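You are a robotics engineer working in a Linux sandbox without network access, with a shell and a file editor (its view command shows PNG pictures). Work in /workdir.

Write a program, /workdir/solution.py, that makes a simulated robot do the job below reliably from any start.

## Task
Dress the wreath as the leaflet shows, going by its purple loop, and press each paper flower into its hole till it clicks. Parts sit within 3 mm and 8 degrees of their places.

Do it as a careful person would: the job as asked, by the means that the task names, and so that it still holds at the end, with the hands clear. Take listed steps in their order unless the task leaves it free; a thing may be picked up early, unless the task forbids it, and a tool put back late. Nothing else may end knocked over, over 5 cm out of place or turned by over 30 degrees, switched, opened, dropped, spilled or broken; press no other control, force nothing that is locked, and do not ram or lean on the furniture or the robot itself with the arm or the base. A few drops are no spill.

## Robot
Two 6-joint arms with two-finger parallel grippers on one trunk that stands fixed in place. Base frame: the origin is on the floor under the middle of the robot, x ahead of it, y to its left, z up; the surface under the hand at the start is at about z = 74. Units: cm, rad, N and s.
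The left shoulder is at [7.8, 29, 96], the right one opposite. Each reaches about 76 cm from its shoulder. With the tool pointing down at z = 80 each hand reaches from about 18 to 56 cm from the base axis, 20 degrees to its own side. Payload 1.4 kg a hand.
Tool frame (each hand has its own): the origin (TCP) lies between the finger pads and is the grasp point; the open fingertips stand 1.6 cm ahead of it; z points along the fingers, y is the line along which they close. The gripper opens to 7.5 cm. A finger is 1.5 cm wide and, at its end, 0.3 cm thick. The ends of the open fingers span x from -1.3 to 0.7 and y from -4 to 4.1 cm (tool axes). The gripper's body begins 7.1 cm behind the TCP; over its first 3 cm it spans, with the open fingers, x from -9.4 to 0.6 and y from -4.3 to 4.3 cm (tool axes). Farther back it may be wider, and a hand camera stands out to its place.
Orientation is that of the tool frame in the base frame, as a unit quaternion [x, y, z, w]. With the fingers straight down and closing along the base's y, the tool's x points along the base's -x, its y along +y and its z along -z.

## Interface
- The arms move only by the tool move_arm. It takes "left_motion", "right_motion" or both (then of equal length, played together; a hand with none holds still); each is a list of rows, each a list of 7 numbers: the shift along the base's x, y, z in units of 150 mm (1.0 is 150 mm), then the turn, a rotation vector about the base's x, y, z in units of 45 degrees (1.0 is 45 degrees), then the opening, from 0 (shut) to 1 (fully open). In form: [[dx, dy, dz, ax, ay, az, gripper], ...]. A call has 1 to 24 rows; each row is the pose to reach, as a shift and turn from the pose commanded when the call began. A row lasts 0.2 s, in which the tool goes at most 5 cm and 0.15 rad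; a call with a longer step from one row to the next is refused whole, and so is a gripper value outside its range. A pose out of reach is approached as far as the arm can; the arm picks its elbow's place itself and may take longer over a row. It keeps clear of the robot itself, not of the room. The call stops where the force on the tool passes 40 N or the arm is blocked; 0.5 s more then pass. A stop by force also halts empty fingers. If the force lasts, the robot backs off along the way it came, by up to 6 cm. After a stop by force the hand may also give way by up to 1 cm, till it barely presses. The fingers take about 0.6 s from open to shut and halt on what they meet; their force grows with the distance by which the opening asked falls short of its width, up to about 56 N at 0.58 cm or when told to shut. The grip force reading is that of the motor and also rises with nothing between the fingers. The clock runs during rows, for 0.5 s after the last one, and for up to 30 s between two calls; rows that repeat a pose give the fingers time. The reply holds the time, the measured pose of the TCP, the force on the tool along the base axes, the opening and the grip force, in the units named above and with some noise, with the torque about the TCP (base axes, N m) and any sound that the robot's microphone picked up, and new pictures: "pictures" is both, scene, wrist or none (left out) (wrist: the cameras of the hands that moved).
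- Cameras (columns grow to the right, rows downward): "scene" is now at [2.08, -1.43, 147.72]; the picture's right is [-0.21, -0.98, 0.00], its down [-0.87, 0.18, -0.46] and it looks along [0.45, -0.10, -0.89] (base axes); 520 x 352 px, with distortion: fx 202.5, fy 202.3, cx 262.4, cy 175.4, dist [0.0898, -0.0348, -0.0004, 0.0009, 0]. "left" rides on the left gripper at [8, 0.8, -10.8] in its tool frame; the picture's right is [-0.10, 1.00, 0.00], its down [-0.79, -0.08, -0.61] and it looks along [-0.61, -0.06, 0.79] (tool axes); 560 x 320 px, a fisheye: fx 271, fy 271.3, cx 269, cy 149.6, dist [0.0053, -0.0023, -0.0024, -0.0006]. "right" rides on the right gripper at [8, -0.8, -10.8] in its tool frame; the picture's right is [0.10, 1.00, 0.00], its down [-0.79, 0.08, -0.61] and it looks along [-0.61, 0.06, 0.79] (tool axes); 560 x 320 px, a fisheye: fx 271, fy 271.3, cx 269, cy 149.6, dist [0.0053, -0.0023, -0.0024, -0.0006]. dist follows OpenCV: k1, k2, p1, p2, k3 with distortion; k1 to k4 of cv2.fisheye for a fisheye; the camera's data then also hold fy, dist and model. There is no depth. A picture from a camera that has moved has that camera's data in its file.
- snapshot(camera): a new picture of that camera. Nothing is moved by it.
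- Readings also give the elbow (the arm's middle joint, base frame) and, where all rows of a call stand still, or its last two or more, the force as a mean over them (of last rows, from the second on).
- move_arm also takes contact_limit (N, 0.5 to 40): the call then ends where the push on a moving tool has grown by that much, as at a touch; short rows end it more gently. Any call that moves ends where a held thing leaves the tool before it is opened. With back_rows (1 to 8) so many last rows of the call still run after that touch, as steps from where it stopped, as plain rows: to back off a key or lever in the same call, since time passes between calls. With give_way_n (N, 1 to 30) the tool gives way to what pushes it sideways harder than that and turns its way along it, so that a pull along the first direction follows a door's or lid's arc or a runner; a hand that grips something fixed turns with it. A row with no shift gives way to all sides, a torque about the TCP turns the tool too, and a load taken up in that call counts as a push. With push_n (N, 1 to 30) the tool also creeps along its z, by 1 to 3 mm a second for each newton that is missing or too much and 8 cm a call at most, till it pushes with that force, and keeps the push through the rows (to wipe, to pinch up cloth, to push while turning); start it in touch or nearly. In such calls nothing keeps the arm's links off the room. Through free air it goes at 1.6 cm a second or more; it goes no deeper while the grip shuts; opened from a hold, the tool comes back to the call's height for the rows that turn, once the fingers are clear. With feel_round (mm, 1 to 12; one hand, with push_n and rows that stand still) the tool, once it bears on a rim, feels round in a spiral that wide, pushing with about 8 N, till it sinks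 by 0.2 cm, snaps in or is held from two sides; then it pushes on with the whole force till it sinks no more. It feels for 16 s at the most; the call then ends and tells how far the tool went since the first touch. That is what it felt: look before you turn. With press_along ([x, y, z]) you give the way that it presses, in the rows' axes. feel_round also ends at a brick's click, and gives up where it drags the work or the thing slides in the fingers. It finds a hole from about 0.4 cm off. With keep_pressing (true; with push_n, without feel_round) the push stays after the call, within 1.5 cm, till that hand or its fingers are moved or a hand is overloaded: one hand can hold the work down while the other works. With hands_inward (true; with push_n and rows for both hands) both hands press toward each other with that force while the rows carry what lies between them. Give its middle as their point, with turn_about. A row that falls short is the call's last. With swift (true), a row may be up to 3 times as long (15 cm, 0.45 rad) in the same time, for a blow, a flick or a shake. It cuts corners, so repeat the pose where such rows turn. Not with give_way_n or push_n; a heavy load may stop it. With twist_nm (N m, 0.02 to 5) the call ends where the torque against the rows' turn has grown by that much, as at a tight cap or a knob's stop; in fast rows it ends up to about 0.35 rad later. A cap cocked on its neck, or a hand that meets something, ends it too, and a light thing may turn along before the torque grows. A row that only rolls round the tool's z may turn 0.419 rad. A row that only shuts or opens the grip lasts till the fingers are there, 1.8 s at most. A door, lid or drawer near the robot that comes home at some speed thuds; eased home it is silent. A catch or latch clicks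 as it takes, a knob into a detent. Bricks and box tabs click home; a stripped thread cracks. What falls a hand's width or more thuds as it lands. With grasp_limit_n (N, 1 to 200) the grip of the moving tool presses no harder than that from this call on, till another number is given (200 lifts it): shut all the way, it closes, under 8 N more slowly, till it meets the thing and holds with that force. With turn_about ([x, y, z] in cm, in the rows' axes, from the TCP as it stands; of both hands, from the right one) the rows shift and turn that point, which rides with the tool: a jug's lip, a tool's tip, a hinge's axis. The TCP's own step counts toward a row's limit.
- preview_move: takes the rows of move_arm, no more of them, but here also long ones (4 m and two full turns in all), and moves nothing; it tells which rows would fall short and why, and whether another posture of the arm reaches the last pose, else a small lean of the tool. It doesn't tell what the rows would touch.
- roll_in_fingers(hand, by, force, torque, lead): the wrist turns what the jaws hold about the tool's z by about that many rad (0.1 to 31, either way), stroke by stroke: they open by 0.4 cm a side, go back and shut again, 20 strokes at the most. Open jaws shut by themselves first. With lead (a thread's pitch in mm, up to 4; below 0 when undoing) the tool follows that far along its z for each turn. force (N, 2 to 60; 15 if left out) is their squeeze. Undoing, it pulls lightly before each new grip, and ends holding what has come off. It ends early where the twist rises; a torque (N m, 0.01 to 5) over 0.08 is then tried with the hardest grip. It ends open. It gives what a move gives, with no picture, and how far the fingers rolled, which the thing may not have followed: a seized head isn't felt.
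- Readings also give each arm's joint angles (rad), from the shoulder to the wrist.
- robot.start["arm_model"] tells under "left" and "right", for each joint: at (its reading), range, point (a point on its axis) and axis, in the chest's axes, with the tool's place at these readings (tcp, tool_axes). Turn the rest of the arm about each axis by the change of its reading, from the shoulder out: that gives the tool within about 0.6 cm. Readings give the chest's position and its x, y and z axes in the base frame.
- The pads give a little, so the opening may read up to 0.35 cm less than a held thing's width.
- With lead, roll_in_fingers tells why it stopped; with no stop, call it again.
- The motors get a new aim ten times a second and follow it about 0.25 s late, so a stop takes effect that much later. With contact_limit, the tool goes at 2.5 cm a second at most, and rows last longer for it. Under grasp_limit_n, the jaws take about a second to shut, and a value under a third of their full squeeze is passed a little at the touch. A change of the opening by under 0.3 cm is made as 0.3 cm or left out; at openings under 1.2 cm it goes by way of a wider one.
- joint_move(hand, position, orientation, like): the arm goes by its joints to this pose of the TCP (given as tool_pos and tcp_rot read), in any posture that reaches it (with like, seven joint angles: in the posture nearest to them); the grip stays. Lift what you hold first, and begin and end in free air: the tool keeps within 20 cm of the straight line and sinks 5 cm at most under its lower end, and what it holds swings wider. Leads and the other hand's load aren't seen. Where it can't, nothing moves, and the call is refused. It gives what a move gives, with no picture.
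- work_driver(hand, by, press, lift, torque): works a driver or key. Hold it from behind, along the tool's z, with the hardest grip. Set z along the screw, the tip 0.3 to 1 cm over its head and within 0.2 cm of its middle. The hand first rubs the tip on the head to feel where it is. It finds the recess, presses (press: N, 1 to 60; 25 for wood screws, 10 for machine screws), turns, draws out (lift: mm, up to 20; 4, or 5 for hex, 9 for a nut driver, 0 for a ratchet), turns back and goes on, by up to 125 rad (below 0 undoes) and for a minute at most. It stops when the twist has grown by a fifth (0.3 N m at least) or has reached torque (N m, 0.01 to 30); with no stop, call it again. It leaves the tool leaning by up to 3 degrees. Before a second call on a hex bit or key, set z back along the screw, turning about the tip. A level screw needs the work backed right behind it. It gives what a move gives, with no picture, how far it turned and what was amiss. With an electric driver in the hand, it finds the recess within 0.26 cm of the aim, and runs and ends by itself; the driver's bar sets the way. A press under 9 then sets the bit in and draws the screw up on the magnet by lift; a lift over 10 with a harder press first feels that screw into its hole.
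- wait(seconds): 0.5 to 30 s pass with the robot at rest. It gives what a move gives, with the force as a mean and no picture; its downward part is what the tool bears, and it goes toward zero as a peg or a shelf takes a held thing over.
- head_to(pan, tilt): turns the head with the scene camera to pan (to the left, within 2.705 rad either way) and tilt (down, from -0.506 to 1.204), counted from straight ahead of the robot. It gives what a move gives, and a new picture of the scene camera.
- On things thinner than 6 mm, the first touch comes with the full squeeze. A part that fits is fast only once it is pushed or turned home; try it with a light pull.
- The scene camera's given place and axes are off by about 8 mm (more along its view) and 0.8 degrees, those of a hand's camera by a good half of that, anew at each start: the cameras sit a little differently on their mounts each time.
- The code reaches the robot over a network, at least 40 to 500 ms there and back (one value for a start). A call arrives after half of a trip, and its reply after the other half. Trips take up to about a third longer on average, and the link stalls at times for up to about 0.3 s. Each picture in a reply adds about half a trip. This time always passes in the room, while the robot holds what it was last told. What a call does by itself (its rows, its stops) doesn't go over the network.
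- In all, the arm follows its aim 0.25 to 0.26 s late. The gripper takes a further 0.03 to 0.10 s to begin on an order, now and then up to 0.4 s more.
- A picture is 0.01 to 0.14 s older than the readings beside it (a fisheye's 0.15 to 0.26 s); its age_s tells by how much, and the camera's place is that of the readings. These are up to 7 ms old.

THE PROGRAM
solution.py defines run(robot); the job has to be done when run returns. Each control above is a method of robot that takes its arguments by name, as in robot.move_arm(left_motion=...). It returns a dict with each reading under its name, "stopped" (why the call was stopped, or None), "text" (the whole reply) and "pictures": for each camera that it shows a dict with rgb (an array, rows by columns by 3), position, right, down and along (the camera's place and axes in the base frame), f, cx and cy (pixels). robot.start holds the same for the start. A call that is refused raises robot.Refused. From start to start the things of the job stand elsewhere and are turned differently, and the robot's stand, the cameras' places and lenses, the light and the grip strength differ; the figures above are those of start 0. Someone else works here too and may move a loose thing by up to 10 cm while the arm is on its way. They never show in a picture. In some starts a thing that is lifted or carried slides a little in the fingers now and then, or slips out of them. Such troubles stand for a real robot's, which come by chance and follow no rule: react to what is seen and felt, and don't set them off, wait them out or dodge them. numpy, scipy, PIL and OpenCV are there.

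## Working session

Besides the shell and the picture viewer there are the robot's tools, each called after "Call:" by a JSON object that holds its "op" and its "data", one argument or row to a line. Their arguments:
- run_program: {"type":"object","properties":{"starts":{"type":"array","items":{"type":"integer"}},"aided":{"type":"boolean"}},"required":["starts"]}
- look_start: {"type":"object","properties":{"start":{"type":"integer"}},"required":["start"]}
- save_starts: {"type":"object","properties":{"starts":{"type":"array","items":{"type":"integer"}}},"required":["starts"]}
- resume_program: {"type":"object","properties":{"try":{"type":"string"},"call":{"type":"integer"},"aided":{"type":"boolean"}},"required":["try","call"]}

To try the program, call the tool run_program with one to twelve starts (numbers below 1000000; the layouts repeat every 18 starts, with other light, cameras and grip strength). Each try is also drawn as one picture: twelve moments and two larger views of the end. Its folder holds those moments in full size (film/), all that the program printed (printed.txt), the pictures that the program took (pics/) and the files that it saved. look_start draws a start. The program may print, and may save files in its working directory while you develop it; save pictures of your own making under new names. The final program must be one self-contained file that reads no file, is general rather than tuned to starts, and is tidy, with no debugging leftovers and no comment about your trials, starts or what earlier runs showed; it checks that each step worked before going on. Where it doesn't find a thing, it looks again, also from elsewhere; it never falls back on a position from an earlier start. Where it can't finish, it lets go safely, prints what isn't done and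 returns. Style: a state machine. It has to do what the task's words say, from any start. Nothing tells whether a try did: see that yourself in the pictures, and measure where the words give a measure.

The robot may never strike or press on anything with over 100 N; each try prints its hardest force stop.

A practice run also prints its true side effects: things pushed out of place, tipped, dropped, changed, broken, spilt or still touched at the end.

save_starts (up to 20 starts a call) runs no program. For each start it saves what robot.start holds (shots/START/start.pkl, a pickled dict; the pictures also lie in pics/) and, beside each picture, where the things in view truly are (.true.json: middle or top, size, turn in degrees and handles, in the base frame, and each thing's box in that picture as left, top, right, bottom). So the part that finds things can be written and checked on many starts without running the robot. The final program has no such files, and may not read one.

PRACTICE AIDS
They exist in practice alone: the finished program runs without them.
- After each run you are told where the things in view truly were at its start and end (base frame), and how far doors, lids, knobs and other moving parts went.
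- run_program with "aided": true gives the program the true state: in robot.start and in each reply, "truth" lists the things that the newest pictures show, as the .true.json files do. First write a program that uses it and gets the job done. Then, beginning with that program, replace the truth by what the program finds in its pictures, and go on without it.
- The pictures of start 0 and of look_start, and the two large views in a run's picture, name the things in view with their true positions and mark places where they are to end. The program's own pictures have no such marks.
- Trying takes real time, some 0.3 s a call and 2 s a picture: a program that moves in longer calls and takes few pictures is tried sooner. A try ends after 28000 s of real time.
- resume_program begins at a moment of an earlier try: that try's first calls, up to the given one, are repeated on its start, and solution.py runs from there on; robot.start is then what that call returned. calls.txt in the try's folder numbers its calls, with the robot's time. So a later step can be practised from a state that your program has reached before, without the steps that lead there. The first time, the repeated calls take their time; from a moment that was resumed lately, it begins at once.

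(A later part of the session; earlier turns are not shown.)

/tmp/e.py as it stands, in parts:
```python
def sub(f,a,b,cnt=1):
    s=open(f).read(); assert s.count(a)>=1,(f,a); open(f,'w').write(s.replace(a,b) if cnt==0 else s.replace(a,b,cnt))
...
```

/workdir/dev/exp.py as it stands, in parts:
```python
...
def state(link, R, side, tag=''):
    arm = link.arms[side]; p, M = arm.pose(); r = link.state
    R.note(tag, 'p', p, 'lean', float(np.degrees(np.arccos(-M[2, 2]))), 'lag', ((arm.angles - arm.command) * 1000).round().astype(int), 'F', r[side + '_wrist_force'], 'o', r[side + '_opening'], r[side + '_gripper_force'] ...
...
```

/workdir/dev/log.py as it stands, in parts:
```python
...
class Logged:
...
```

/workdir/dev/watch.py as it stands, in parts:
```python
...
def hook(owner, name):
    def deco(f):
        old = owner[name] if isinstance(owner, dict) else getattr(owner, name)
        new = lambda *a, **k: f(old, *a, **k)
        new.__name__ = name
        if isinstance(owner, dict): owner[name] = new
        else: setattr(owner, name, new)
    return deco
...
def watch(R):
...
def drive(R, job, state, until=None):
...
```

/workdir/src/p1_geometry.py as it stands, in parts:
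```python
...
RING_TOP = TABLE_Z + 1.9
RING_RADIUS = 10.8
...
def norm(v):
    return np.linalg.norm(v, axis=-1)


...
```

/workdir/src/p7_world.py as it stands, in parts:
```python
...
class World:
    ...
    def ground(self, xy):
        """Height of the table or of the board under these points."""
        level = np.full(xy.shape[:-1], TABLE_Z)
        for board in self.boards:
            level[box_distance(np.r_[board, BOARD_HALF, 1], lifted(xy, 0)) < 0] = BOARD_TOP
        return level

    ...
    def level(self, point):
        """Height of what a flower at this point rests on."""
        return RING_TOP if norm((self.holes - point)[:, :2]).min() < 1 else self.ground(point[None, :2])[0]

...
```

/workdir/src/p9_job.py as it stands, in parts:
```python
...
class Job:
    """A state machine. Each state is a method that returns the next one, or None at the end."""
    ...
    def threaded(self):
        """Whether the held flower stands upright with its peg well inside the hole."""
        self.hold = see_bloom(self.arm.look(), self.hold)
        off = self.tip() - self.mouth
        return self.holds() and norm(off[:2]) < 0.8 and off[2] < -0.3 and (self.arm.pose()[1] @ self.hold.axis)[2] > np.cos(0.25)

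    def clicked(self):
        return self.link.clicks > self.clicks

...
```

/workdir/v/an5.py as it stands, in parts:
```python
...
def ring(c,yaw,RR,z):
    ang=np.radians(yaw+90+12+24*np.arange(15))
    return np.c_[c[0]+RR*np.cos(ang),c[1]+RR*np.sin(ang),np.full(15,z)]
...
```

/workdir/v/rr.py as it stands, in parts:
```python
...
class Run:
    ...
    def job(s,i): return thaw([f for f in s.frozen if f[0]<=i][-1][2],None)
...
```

```bash
cd /workdir; cat dev/mk.sh dev/e11.py dev/watch.py dev/log.py; cat v/k2.py v/rr.py; cat /tmp/fix.py
```

```text
#!/bin/bash
cd /workdir; cat src/p*.py dev/log.py dev/exp.py dev/watch.py "$@" > solution.py; python3 -m py_compile solution.py
def run(robot):
    R = Logged(robot); watch(R); job = Job(R)
    drive(R, job, job.prepare, lambda j, n: n == 'survey' and j.link.state['clock'] > 2800)


import io, copy, zlib
class _Pick(pickle.Pickler):
    def persistent_id(s, o):
        if isinstance(o, Logged): return 'robot'
        if isinstance(o, type) and o.__name__ in ('Job', 'Link', 'Arm', 'Chain', 'World', 'Flower', 'Glimpse', 'Grasp', 'Kind', 'View'): return o.__name__
def freeze(job):
    b = io.BytesIO(); st = job.link.state; job.link.state = {k: v for k, v in st.items() if k != 'pictures'}
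    _Pick(b).dump(job); job.link.state = st
    return zlib.compress(b.getvalue(), 1)
def thaw(data, R):
    class U(pickle.Unpickler):
        def persistent_load(s, n): return R if n == 'robot' else globals()[n]
    return U(io.BytesIO(zlib.decompress(data))).load()
def hook(owner, name):
    def deco(f):
        old = owner[name] if isinstance(owner, dict) else getattr(owner, name)
        new = lambda *a, **k: f(old, *a, **k)
        new.__name__ = name
        if isinstance(owner, dict): owner[name] = new
        else: setattr(owner, name, new)
    return deco
deg = lambda x: int(round(float(np.degrees(x))))
def fl(f):
    return f'{f.colour} {f.waist.round(1)} ' + ('?' if f.axis is None else f't{deg(np.arccos(np.clip(f.axis[2], -1, 1)))} az{deg(bearing(f.axis))}') + f' tries {f.tries}'
def hd(h): return f'waist {h.waist.round(2)} slant {deg(slant_of(h.axis))} skew {deg(np.arcsin(h.axis[1]))} tip {h.tip.round(2)}'
def tr(R, p):
    t = near(R, p)
    return 'truth none' if not t else f"truth {t['name'][:5]} {t['centre']} t{t['tilt']}"
def watch(R):
    R.views = []
    G = globals()
    @hook(Job, 'locate')
    def _(old, s):
        ok = old(s); f = s.flower
        c = f.waist if f.axis is None else f.tip + f.kind.height / 2 * f.axis
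        R.note('   locate', ok, len(s.glimpses), fl(f), 'centre', c.round(1), tr(R, c)); return ok
    @hook(G, 'fit_flower')
    def _(old, *a):
        r = old(*a); R.note('   fit t', deg(np.arccos(r[1][2])), r[0], 'slip', r[2], 'like', float(r[3])); return r
    @hook(G, 'plan_grasp')
    def _(old, w, arm, f, *a, **k):
        g = old(w, arm, f, *a, **k); ax = f.axis @ g.R; c, r = balls(arm, arm.solve(g.p, g.R), g.p, g.R, g.opening); gap = w.distance(c) - r
        R.note('   grasp', arm.side, 'cost', float(g.cost), 'head/lean/side', [deg(x) for x in g.numbers[:3]], g.numbers[3:], 'slant', deg(slant_of(ax)), 'skew', deg(np.arcsin(ax[1])), 'gap', float(gap.min()), gap.argmin()); return g
    @hook(G, 'plan_lay_down')
    def _(old, w, arm, h, *a):
        r = old(w, arm, h, *a); R.note('   lay', float(r[0]), r[1] + r[2] @ h.waist, 'tilt', deg(np.arccos((r[2] @ h.axis)[2])), 'az', deg(bearing(r[2] @ h.axis))); return r
    @hook(G, 'see_hold')
    def _(old, v, h):
        r = old(v, h); n = r[0] if isinstance(r, tuple) else r; p, M = v.arm.pose(); c = p + M @ (n.tip + n.kind.height / 2 * n.axis)
        R.note('   hold', hd(h), '->', hd(n), 'o', v.arm.opening, 'tilt', deg(np.arccos((M @ n.axis)[2])), c.round(1), tr(R, c)); return r
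    @hook(G, 'locate_peg')
    def _(old, v, tip, axis, *a):
        r = old(v, tip, axis, *a); R.peg = (r[0] - landmarks(v, tip, axis)).ravel().round(1), round(float(r[1]), 2); return r
    @hook(G, 'see_peg')
    def _(old, v, h, **k):
        r = old(v, h, **k); R.views.append((len(R.log) - 1, 'peg', h.moved(np.zeros(6)), r and r.moved(np.zeros(6))))
        if not k or not r: p, M = v.arm.pose(); R.note('   peg', *R.peg, r and hd(r), r and f'tilt {deg(np.arccos((M @ r.axis)[2]))}', tr(R, p)[-4:])
        return r
    @hook(G, 'see_contact')
    def _(old, v, h, hole):
        r = old(v, h, hole); p, M = v.arm.pose(); F = rot(2, bearing(hole - v.position)); R.views.append((len(R.log) - 1, 'contact', h.moved(np.zeros(6)), hole)); t = near(R, p)
        R.note('   contact', 'IN' if r[2] else 'out', 'spot', np.array(r[:2]), 'believed', (p + M @ h.tip - hole) @ F, 'level', float(hole[2] - RING_TOP), 'true z', t and round(t['centre'][2] - t['size'][2] / 2 - RING_TOP, 2), tr(R, p)[-4:]); return r
    @hook(Job, 'threaded')
    def _(old, s):
        r = old(s); p, M = s.arm.pose(); t = near(R, p)
        R.note('   threaded', bool(r), s.tip() - s.mouth, 'tilt', deg(np.arccos((M @ s.hold.axis)[2])), hd(s.hold), 'true z', t and round(t['centre'][2] - t['size'][2] / 2 - RING_TOP, 2), tr(R, p)[-4:]); return r
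    @hook(Job, 'descend')
    def _(old, s):
        g = s.grasp; want = (s.flower.waist - g.p) @ g.R; loc = s.locate
        def locate():
            b = s.flower.waist; r = loc(); p, M = s.arm.pose()
            R.note('   lastlook', r, 'kin', (b - p) @ M - want, 'seen', (s.flower.waist - b) @ M, 'waist', (s.flower.waist - p) @ M, 'clear', float(s.glimpses[-1].clear[norm(Glimpse.SPOTS) < 2].mean()), 'elbow', float(s.arm.angles[2])); return r
        s.locate = locate; r = old(s); del s.locate
        if not r: R.note('   descend failed', s.arm.pose()[0] - g.p, s.arm.reading('wrist_force'))
        return r
    @hook(G, 'shows_hole')
    def _(old, v, place):
        r = old(v, place); R.note('   shows_hole', r, float(on_plan(board_marks(v)[1], place[:2] + circle([0, 0.3, 0.6], 8)).max()), tr(R, place)); return r
    @hook(Arm, 'press')
    def _(old, s, point, forces, **k):
        r = old(s, point, forces, **k); f = max(forces)
        if f:
            F = s.reading('wrist_force'); s.look(); p, M = s.pose(); t = near(R, p)
            R.note('   pressed', float(f), 'lever', (s.jacobian(point)[2, 3:]).round(1), 'o', s.opening, 'true z', t and round(t['centre'][2] - t['size'][2] / 2 - RING_TOP, 2), tr(R, p)[-4:])
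        return r
    @hook(G, 'fit_arm')
    def _(old, arm, sights, *a):
        r = old(arm, sights, *a); R.note('   calib', arm.side, len(sights), r[0], float(r[1]), np.degrees(arm.errors[:6]), arm.errors[6:9], arm.errors[13:]); return r
    @hook(G, 'locate_eyelet')
    def _(old, v, hole, tip, axis, reach):
        r = old(v, hole, tip, axis, reach)
        if reach > 1: R.note('   eyelet', r[0] - hole, float(r[1]))
        return r
    @hook(World, 'stray_leaves')
    def _(old, s, v):
        r = old(s, v); W = near(R, np.zeros(3), 'leafy'); R.note('   stray', f'{r:.3f}', 'ring off', W and (s.ring - true_ring(W)) * [1, 1, 57.3]); return r
    @hook(G, 'plan_insertion')
    def _(old, w, arm, h, k):
        r = old(w, arm, h, k)
        if h.tries: R.note('   insertion', k, float(r[0]), 'heading', deg(r[1]), 'neighbours', (k - 1) % 15 in w.seated, (k + 1) % 15 in w.seated)
        return r
    @hook(Arm, 'land')
    def _(old, s, *a, **k):
        n = len(R.log); r = old(s, *a, **k); 
        if len(R.log) - n > 5: R.note('   land', len(R.log) - n, (r[3:5] * 1000).round(1))
        return r
    @hook(Link, 'call')
    def _(old, s, control, **k):
        r = old(s, control, **k); e = extra(r) if 'clock' in r else []
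        if e or r.get('stopped'): R.note('   !!', control, r.get('stopped') or '', e)
        return r
def drive(R, job, state, until=None):
    R.frozen = []; t0 = time.process_time()
    try:
        for _ in range(600):
            name = state.__name__; R.frozen.append((len(R.log) - 1, name, freeze(job)))
            R.note(name.upper(), 'clock', job.link.state['clock'], job.arm.side, fl(job.flower) if job.flower else '', 'hole', job.hole, 'cpu', round(time.process_time() - t0))
            state = state(); w = job.world
            if name == 'prepare': R.note('   pattern', w.pattern == "yellow pink white red blue yellow white pink yellow red pink yellow white blue red".split(), 'ring', w.ring, 'shift', job.scene_shift, 'order', job.order)
            if name == 'survey':
                R.note('   seated', len(w.seated), 'missing', w.missing(), 'ring', w.ring, 'boards', np.array(w.boards).ravel())
                T = [t for t in R.truth if 'head' in t['name']]; W = near(R, np.zeros(3), 'leafy')
                if W:
                    H = hole_places(true_ring(W))
                    for f in w.flowers:
                        if norm((np.array(near(R, f.waist)['centre']) - f.waist)[:2]) > 3: R.note('   ghost', fl(f))
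                    for k in w.seated:
                        t = near(R, H[k])
                        if norm((np.array(t['centre']) - H[k])[:2]) > .35 or t['tilt'] > 6 or abs(t['centre'][2] - t['size'][2] / 2 - RING_TOP + PEG) > .2: R.note('   BAD SEAT', k, H[k], t)
            if state is None or (until and until(job, name)): break
        job.finish()
    except Exception: R.note(traceback.format_exc()); print(traceback.format_exc())
    finally:
        R.note('END seated', len(job.world.seated), 'clock', job.link.state['clock']); R.save(); pickle.dump([(i, n, *[x.__dict__ if isinstance(x, Flower) else x for x in a]) for i, n, *a in R.views], open('views.pkl', 'wb')); pickle.dump(R.frozen, open('frozen.pkl', 'wb'))
def resume(R, run, call):
    i, name, data = [f for f in pickle.load(open(f'/workdir/runs/{run}/frozen.pkl', 'rb')) if f[0] == call][0]
    job = thaw(data, R); return job, getattr(job, name)


# ---------------------------------------------------------------- DEV
import pickle, traceback, time
np.set_printoptions(suppress=True, linewidth=220, precision=2)
class Logged:
    def __init__(s, robot):
        s._r = robot; s.start = robot.start; s.Refused = robot.Refused; s.log = [('start', {}, robot.start)]; s.notes = []
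        s.truth = robot.start.get('truth', [])
    def __getattr__(s, name):
        f = getattr(s._r, name)
        def call(**k):
            try: r = f(**k)
            except s.Refused as e:
                s.note('REFUSED', name, e); raise
            s.log.append((name, k, r))
            if r.get('truth'): s.truth = r['truth']
            return r
        return call
    def note(s, *a):
        s.notes.append(f'{len(s.log)-1}: ' + ' '.join(str(np.round(x, 2)) if isinstance(x, (float, np.ndarray)) else str(x) for x in a))
    def save(s):
        pickle.dump(s.log, open('log.pkl', 'wb')); open('notes.txt', 'w').write('\n'.join(s.notes) + '\n')
def extra(r):
    return [l for l in r['text'].split('\n') if l and not l.startswith(('left_', 'right_', 'chest', 'head pan', 'clock', 'pictures', 'stops so far', 'stopped in', 'left joints allow', 'right joints allow'))]
exec(open('/workdir/v/rr.py').read())
name,i=sys.argv[1],int(sys.argv[2])
fr=pickle.load(open(f'/workdir/runs/{name}/frozen.pkl','rb')); j=thaw([f for f in fr if f[0]<=i][-1][2],None)
for arm in j.arms: arm.failures=[]
print(fl(j.flower))
for arm in j.arms:
      for _ in range(3):
        f=j.flower; g=plan_grasp(j.world,arm,f,j.outlook); ax=f.axis@g.R; q=arm.solve(g.p,g.R); c,r=balls(arm,q,g.p,g.R,g.opening); gap=j.world.distance(c)-r
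        c,r=balls(arm,q,*arm.chain.forward(q),g.opening); bg=body_distance(c)-r
        print(arm.side,round(g.cost,1),[deg(x) for x in g.numbers[:3]],g.numbers[3:],'slant',deg(slant_of(ax)),'skew',deg(np.arcsin(ax[1])),'gap',gap.min().round(2),gap.argmin(),'body',bg.min().round(2),bg.argmin(),'q',np.degrees(q).round())
exec(open('/workdir/v/load.py').read())
for f in ('log','exp','watch'): exec(open(f'/workdir/dev/{f}.py').read())
exec(open('/tmp/fix.py').read())
class Run:
    def __init__(s,name):
        s.name=name; d='/workdir/runs/'+name; s.frozen=pickle.load(open(d+'/frozen.pkl','rb')); j=s.job(10**6); s.L=[]; s.meta={}
        s.arms=j.link.arms
        for i,n,k,r,link in replay(d):
            s.L.append((n,k,r)); s.meta[i]={sd:(a.angles.copy(),a.heading.copy(),a.opening) for sd,a in link.arms.items()}
    def job(s,i): return thaw([f for f in s.frozen if f[0]<=i][-1][2],None)
    def view(s,i):
        (c,p),=s.L[i][2]['pictures'].items()
        if c=='scene': v=View(p); v.position+=s.job(i).scene_shift; return v
        a=s.arms[c]; a.angles,a.heading,o=s.meta[i][c]; a.link.state=dict(a.link.state); a.link.state[c+'_opening']=o
        return View(p,a)
    def truth(s,i): return s.L[i][2].get('truth',[])
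def u8(x): return np.clip(x,0,255).astype(np.uint8)
def views(r):
    V=pickle.load(open(f'/workdir/runs/{r.name}/views.pkl','rb'))
    return [(i,n,*[Flower(**x) if isinstance(x,dict) else x for x in a]) for i,n,*a in V]
def nearest(r,i,p,name='head'):
    T=[t for t in r.truth(i) if name in t['name']]
    return min(T,key=lambda t:norm(np.array(t['centre'])-p)) if T else None
Grasp0=Grasp
class Grasp(Grasp0):
    def __new__(c,*a): return Grasp0(*(a if len(a)==6 else (*a[:2],np.array([0,0,6.]),*a[2:])))
```

```bash
cd /workdir; time python3 v/k2.py 022_start49 809; time python3 v/k2.py 022_start50 780; time python3 v/k2.py 022_start50 76
```

```text
red [17.4 -8.9 76.1] t63 az85 tries 1.5
left 16.6 [-18, -35, -29] [ 4.9  -0.1   1.09 -0.16] slant -49 skew 33 gap 0.25 44 body 0.85 25 q [-56.  65.  57.  73.  40. -23.]
left 16.7 [-22, -32, -31] [ 5.07 -0.1   1.12  0.07] slant -50 skew 30 gap 0.16 1 body 0.68 25 q [-56.  64.  57.  72.  40. -20.]
left 16.7 [-15, -34, -29] [ 5.13 -0.06  1.01 -0.11] slant -45 skew 33 gap 0.18 1 body 0.84 22 q [-56.  62.  63.  66.  41. -28.]
right 19.2 [-23, -34, -27] [ 4.56 -0.19  1.1   0.16] slant -54 skew 33 gap 0.37 44 body 0.51 25 q [ 38.  50.  94.  75. -22.  63.]
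right 19.1 [-24, -36, -26] [ 4.53 -0.3   1.09 -0.1 ] slant -57 skew 33 gap 0.07 44 body 0.58 22 q [ 37.  50.  94.  74. -24.  62.]
right 18.9 [-26, -35, -28] [ 4.5  -0.2   1.07 -0.07] slant -57 skew 31 gap 0.16 44 body 0.5 25 q [ 37.  50.  94.  74. -23.  64.]
pink [ 31.3 -51.4  75.7] t180 az14 tries 0.25
left 71.5 [-92, 60, 24] [ 7.15 -0.16  1.15  0.43] slant -120 skew -24 gap -3.65 48 body 3.05 42 q [-73.  95.  -1.  22.   5.  24.]
left 71.4 [-94, 59, 24] [ 6.7  -0.02  0.98  0.51] slant -121 skew -24 gap -3.64 48 body 2.91 42 q [-73.  95.  -1.  23.   6.  26.]
left 71.6 [-91, 60, 23] [ 7.43 -0.43  1.09  0.47] slant -120 skew -23 gap -3.61 48 body 3.29 42 q [-73.  95.  -1.  22.   5.  24.]
right 11.8 [-10, 52, 1] [7.03 0.02 0.64 0.57] slant -128 skew -1 gap 0.5 18 body 4.09 49 q [-56.  27. 138. -28. -39. -30.]
right 11.8 [1, 51, 0] [ 7.27 -0.01  0.52  0.42] slant -129 skew 0 gap 0.46 0 body 6.12 46 q [-58.  27. 132. -14. -46. -44.]
right 11.8 [36, 51, 0] [ 6.98 -0.07  0.6   0.59] slant -129 skew 0 gap 0.51 18 body 10.98 38 q [-61.  39. 102.  47. -55. -99.]
red [ 19.8 -35.3  75.2] t180 az51 tries 1.5
left 32.4 [-105, 53, -12] [4.43 0.25 1.07 0.3 ] slant -127 skew 12 gap -1.21 48 body 0.49 36 q [-71.  82.  19.  33.  33.   9.]
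left 32.4 [-105, 53, -9] [ 4.81 -0.14  1.27  0.57] slant -127 skew 9 gap -1.0 48 body 0.51 36 q [-71.  78.  27.  28.  31.  11.]
left 33.8 [-106, 52, -8] [ 5.17 -0.15  1.22  0.55] slant -128 skew 8 gap -0.8 48 body 0.52 36 q [-71.  80.  24.  30.  31.  12.]
right 17.1 [6, -28, 4] [ 7.13 -0.06  1.28 -0.08] slant 152 skew -4 gap 0.11 9 body 1.27 48 q [-14.  36. 115.  55.   2. -17.]
right 17.0 [12, -28, 2] [ 7.5   0.36  1.24 -0.32] slant 152 skew -2 gap 0.15 10 body 1.33 49 q [-11.  35. 116.  54.   5. -20.]
right 17.1 [12, -28, 3] [ 7.5   0.43  1.23 -0.13] slant 152 skew -3 gap 0.2 10 body 1.33 48 q [-12.  36. 116.  54.   4. -20.]
real	0m20.739s
user	0m21.616s
sys	0m1.157s

real	0m14.271s
user	0m14.751s
sys	0m0.754s

real	0m15.020s
user	0m14.823s
sys	0m0.875s
```

```bash
cd /workdir; cat v/h2.py v/m1.py; time python3 v/h2.py 022_start36 195; ls runs | grep 022
```

```text
exec(open('/workdir/v/rr.py').read())
name,i=sys.argv[1],int(sys.argv[2])
fr=pickle.load(open(f'/workdir/runs/{name}/frozen.pkl','rb')); j=thaw([f for f in fr if f[0]<=i][-1][2],None)
world,arm,hold,k=j.world,j.arm,j.hold,j.hole
print(arm.side,hd(hold),'hole',k,world.holes[k],'seated',world.seated,'ring',world.ring,'fails',len(arm.failures),[fl(f) for f in world.flowers if norm(f.waist-world.holes[k])<16])
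print({a.side:c.round(1) for a,c in j.outlook.items()})
headings = np.radians(np.arange(0, 360, 8))
hole, R = world.holes[k], holding(hold, headings)
p, opening = hole - PEG * UP - R @ hold.tip, hold.kind.width + 0.8
above = arm.solve(p + (HOVER + PEG) * UP, R); home = arm.solve(p, R); sight = arm.camera_mount()[0] - hold.tip
c,r=balls(arm,home,p,R,np.full(len(p),opening)); g=world.distance(c)-r
T=np.c_[np.degrees(headings),pose_cost(world, arm, p, R, opening),joint_cost(arm,home),body_cost(arm, arm.pressing(home, hold.tip, PRESS_FORCES[1]), opening),0.5 * joint_cost(arm, above) + 0.2 * (above[:, 4] ** 2 + above[:, 5] ** 2) + 10 * np.maximum(1 - home[:, 2], 0) ** 2,1.2 * sight_cost(world, hole, hole + R @ sight, [3, 4, 5, 6.5], 0.7),g.min(1),g.argmin(1),np.degrees(home)]
print('head pose joint body above sight gap ball q')
for t in T:
    if t[1]<25: print(t.round(1))
exec(open('/workdir/v/rr.py').read())
import time,glob
for d in sorted(glob.glob('/workdir/runs/019_*'))[:12:2]:
    fr=pickle.load(open(d+'/frozen.pkl','rb')); j=thaw(fr[2][2],None); w=j.world; w.seated=set()
    for a in j.arms: a.failures=[]
    t0=time.process_time(); order=plan_order(w,j.arms); t=time.process_time()-t0
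    w2=copy.copy(w); w2.flowers=[]; out=[]
    for i,k in enumerate(order):
        w2.seated=set(order[:i]); c=[insertion_costs(w2,a,k) for a in j.arms]
        out.append(f"{k}{w.pattern[k][0]}:{min(c[0].min(),99):.1f}/{min(c[1].min(),99):.1f}")
    print(d[-8:],w.ring.round(1),round(t,1),' '.join(out))
right waist [0.02 0.   0.43] slant 37 skew 3 tip [ 2.2  -0.2   3.28] hole 4 [ 34.52 -23.08  75.9 ] seated {3} ring [ 37.72 -12.76   0.01] fails 3 []
{'left': array([46.7, 17.4,  1.8,  0.7,  1.2,  3. ,  8.6]), 'right': array([ 3.4,  2.9,  3.3,  3. ,  3.1,  4.8, 10.1])}
head pose joint body above sight gap ball q
[  0.    0.4   0.1 100.4   0.    0.1   0.7  18.   13.7   8.8 142.2  -7.9   3.4  14. ]
[  8.    0.4   0.1 102.    0.    0.1   0.7  18.   11.3   8.8 142.3  -8.5  -2.9   5.7]
[ 16.    0.3   0.1 101.9   0.    0.1   0.7  18.    8.9   9.1 141.8  -7.7  -9.2  -2.6]
[ 24.    0.3   0.   92.3   0.    0.1   0.7  18.    6.6   9.5 140.7  -5.5 -15.3 -11. ]
[ 32.    0.5   0.   74.2   0.1   0.1   0.6  21.    4.6  10.3 138.9  -2.1 -21.  -19.6]
[ 40.    1.2   0.   50.4   0.1   0.1   0.2  21.    2.8  11.3 136.5   2.5 -26.1 -28.5]
[ 48.    3.4   0.   21.    0.1   0.1  -0.2  21.    1.3  12.7 133.6   8.2 -30.5 -37.8]
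[ 56.    6.5   0.    0.4   0.2   0.1  -0.5  21.    0.2  14.4 130.1  14.8 -34.2 -47.5]
[ 64.    9.2   0.    0.    0.3   0.1  -0.7  21.   -0.6  16.4 126.3  22.1 -36.9 -57.5]
[ 72.   12.    0.    0.    0.4   0.1  -0.7  21.   -1.1  18.8 122.   29.9 -38.8 -67.7]
[ 80.   13.7   0.    0.    0.5   0.1  -0.6  21.   -1.3  21.4 117.6  37.9 -39.7 -77.8]
[ 88.   13.8   0.    0.    0.6   0.1  -0.7  22.   -1.2  24.2 113.2  45.7 -39.8 -87.8]
[ 96.   11.4   0.    0.    0.7   0.1  -0.8  22.   -0.8  27.  108.7  53.2 -39.  -97.3]
[ 104.     8.3    0.     0.     0.8    0.1   -0.7   22.    -0.3   29.8  104.5   60.   -37.6 -106.4]
[ 112.     6.4    1.2    0.     1.5    0.1   -0.5   22.     0.5   32.3  100.5   66.2  -35.6 -114.8]
[ 120.    22.7   19.5    0.    10.8    0.1   -0.3   25.     1.4   34.7   96.7   71.7  -33.1 -122.6]
[ 128.    22.4   20.4    0.    11.3    0.4   -0.2   25.     2.5   36.9   93.4   76.5  -30.3 -129.9]
[ 136.    22.    21.2    0.    11.8    1.9    0.    25.     3.6   38.8   90.4   80.6  -27.1 -136.6]
[ 144.    22.3   21.9    0.    12.5    5.7    0.4   25.     4.9   40.5   87.8   84.1  -23.7 -142.9]
[ 152.    22.9   22.6    0.    13.5    9.2    0.7   18.     6.3   41.9   85.6   86.9  -20.1 -148.9]
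[ 160.    23.5   23.3    0.    14.5    9.4    0.7   18.     7.7   42.9   83.9   89.1  -16.4 -154.5]
[ 168.    24.1   23.9    0.    15.1    9.4    0.7   18.     9.2   43.8   82.6   90.7  -12.6 -160. ]
[ 176.    24.7   24.5    0.    15.5    9.4    0.7   18.    10.7   44.3   81.7   91.8   -8.7 -165.2]
[280.   10.5   0.1   0.    0.9   0.1  -0.7   3.   25.7  25.9 110.7  52.8  34.2 110.9]
[288.    7.6   0.    0.    0.7   0.1  -0.6   3.   25.9  23.  115.1  45.2  35.  101.1]
[296.    5.3   0.    0.    0.6   0.1  -0.4   3.   25.7  20.2 119.6  37.3  35.   90.8]
[304.    3.5   0.    0.1   0.5   0.1  -0.1   3.   25.3  17.6 124.   29.2  34.   80.4]
[312.    2.6   0.   11.9   0.4   0.1   0.3   3.   24.6  15.2 128.1  21.3  32.1  69.9]
[320.    1.7   0.   43.4   0.3   0.1   0.7  18.   23.5  13.2 131.9  13.8  29.2  59.6]
[328.    0.9   0.   69.    0.2   0.1   0.7  18.   22.1  11.6 135.1   7.2  25.4  49.7]
[336.    0.4   0.   88.6   0.1   0.1   0.7  18.   20.4  10.4 137.8   1.6  20.8  40.3]
[344.    0.3   0.   95.9   0.1   0.1   0.7  18.   18.4   9.6 139.9  -2.9  15.5  31.2]
[352.    0.3   0.1  98.8   0.    0.1   0.7  18.   16.1   9.1 141.4  -6.1   9.6  22.5]
022_start36
022_start37
022_start38
022_start39
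022_start40
022_start41
022_start43
022_start44
022_start45
022_start49
022_start50
022_start53
real	0m1.064s
user	0m0.967s
sys	0m0.098s
```

```bash
cd /workdir; cat > /tmp/ed2.py <<'EOF'
exec(open('/tmp/e.py').read())
sub('/workdir/src/p7_world.py', "return RING_TOP if norm((self.holes - point)[:, :2]).min() < 1 else self.ground(point[None, :2])[0]",
    "return RING_TOP if abs(norm(point[:2] - self.ring[:2]) - RING_RADIUS) < 2 else self.ground(point[None, :2])[0]")
EOF
python3 /tmp/ed2.py; time python3 v/m1.py
cat > dev/e16.py <<'EOF'
def run(robot):
    R = Logged(robot); watch(R); job = Job(R); forced = set()
    @hook(Job, 'press')
    def _(old, s):
        n = len(s.world.seated)
        if n in (1, 8) and n not in forced and not s.clicked() and s.threaded():
            forced.add(n); return s.push_home
        return old(s)
    drive(R, job, job.prepare, lambda j, n: n == 'survey' and j.link.state['clock'] > 2800)
EOF
dev/mk.sh dev/e16.py
```

```text
_start18 [ 37.8 -12.4   0. ] 11.3 3r:1.3/0.3 4b:1.1/1.3 5y:2.6/2.7 8y:1.8/1.7 7p:1.5/0.7 6w:5.7/1.8 11y:1.5/1.4 9r:0.5/0.9 10p:1.7/3.5 0y:2.5/1.4 1p:3.3/0.3 2w:12.7/1.0 14r:0.4/0.8 13b:0.3/0.6 12w:0.9/2.0
_start20 [44.2 -2.8 -0.1] 12.2 3r:0.5/0.3 4b:0.2/0.5 5y:1.5/1.9 8y:1.5/1.4 0y:2.5/1.4 11y:1.5/1.4 6w:0.2/0.9 7p:1.2/2.1 9r:0.6/0.9 10p:1.0/2.0 1p:3.6/0.3 2w:8.4/1.0 14r:0.8/1.2 13b:0.3/1.8 12w:0.9/6.0
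_start22 [43.8 -5.3  1.6] 13.0 0y:1.5/1.4 14r:0.3/0.3 13b:0.7/0.3 12w:1.0/0.3 11y:2.4/1.5 8y:1.5/1.4 9r:0.2/0.7 10p:2.8/1.5 5y:3.2/1.4 4b:2.8/1.4 3r:1.0/4.8 2w:0.3/1.6 1p:0.9/3.4 6w:3.4/0.3 7p:5.2/0.7
_start25 [ 46.4 -18.    0.1] 7.4 5y:7.6/1.5 0y:49.8/1.4 11y:1.4/1.4 8y:1.4/1.5 6w:1.3/0.6 7p:1.5/1.3 9r:0.4/1.1 10p:1.0/1.6 14r:8.8/1.0 13b:2.2/0.5 12w:1.0/2.3 1p:54.4/0.4 2w:62.3/0.4 3r:54.5/0.3 4b:26.5/0.8
_start27 [ 47.5 -13.   -0. ] 8.6 5y:3.9/1.5 8y:1.6/1.4 11y:1.6/1.4 0y:20.7/1.4 14r:8.9/1.1 13b:2.7/0.9 12w:1.4/6.9 6w:0.5/0.7 7p:1.2/1.5 9r:0.6/1.2 10p:1.1/1.6 1p:52.9/0.4 2w:59.9/0.3 3r:18.2/0.3 4b:17.2/0.9
_start32 [40.7 -3.7 -0. ] 11.2 3r:0.3/0.3 4b:0.5/0.8 5y:2.3/2.2 11y:1.4/1.4 10p:0.8/0.6 9r:1.0/1.0 8y:2.7/1.6 0y:1.5/1.4 7p:1.3/0.5 6w:5.2/1.3 1p:1.7/0.3 2w:7.4/1.1 14r:0.3/1.1 13b:0.3/1.1 12w:0.8/6.7
real	1m21.465s
user	1m21.433s
sys	0m0.119s
```

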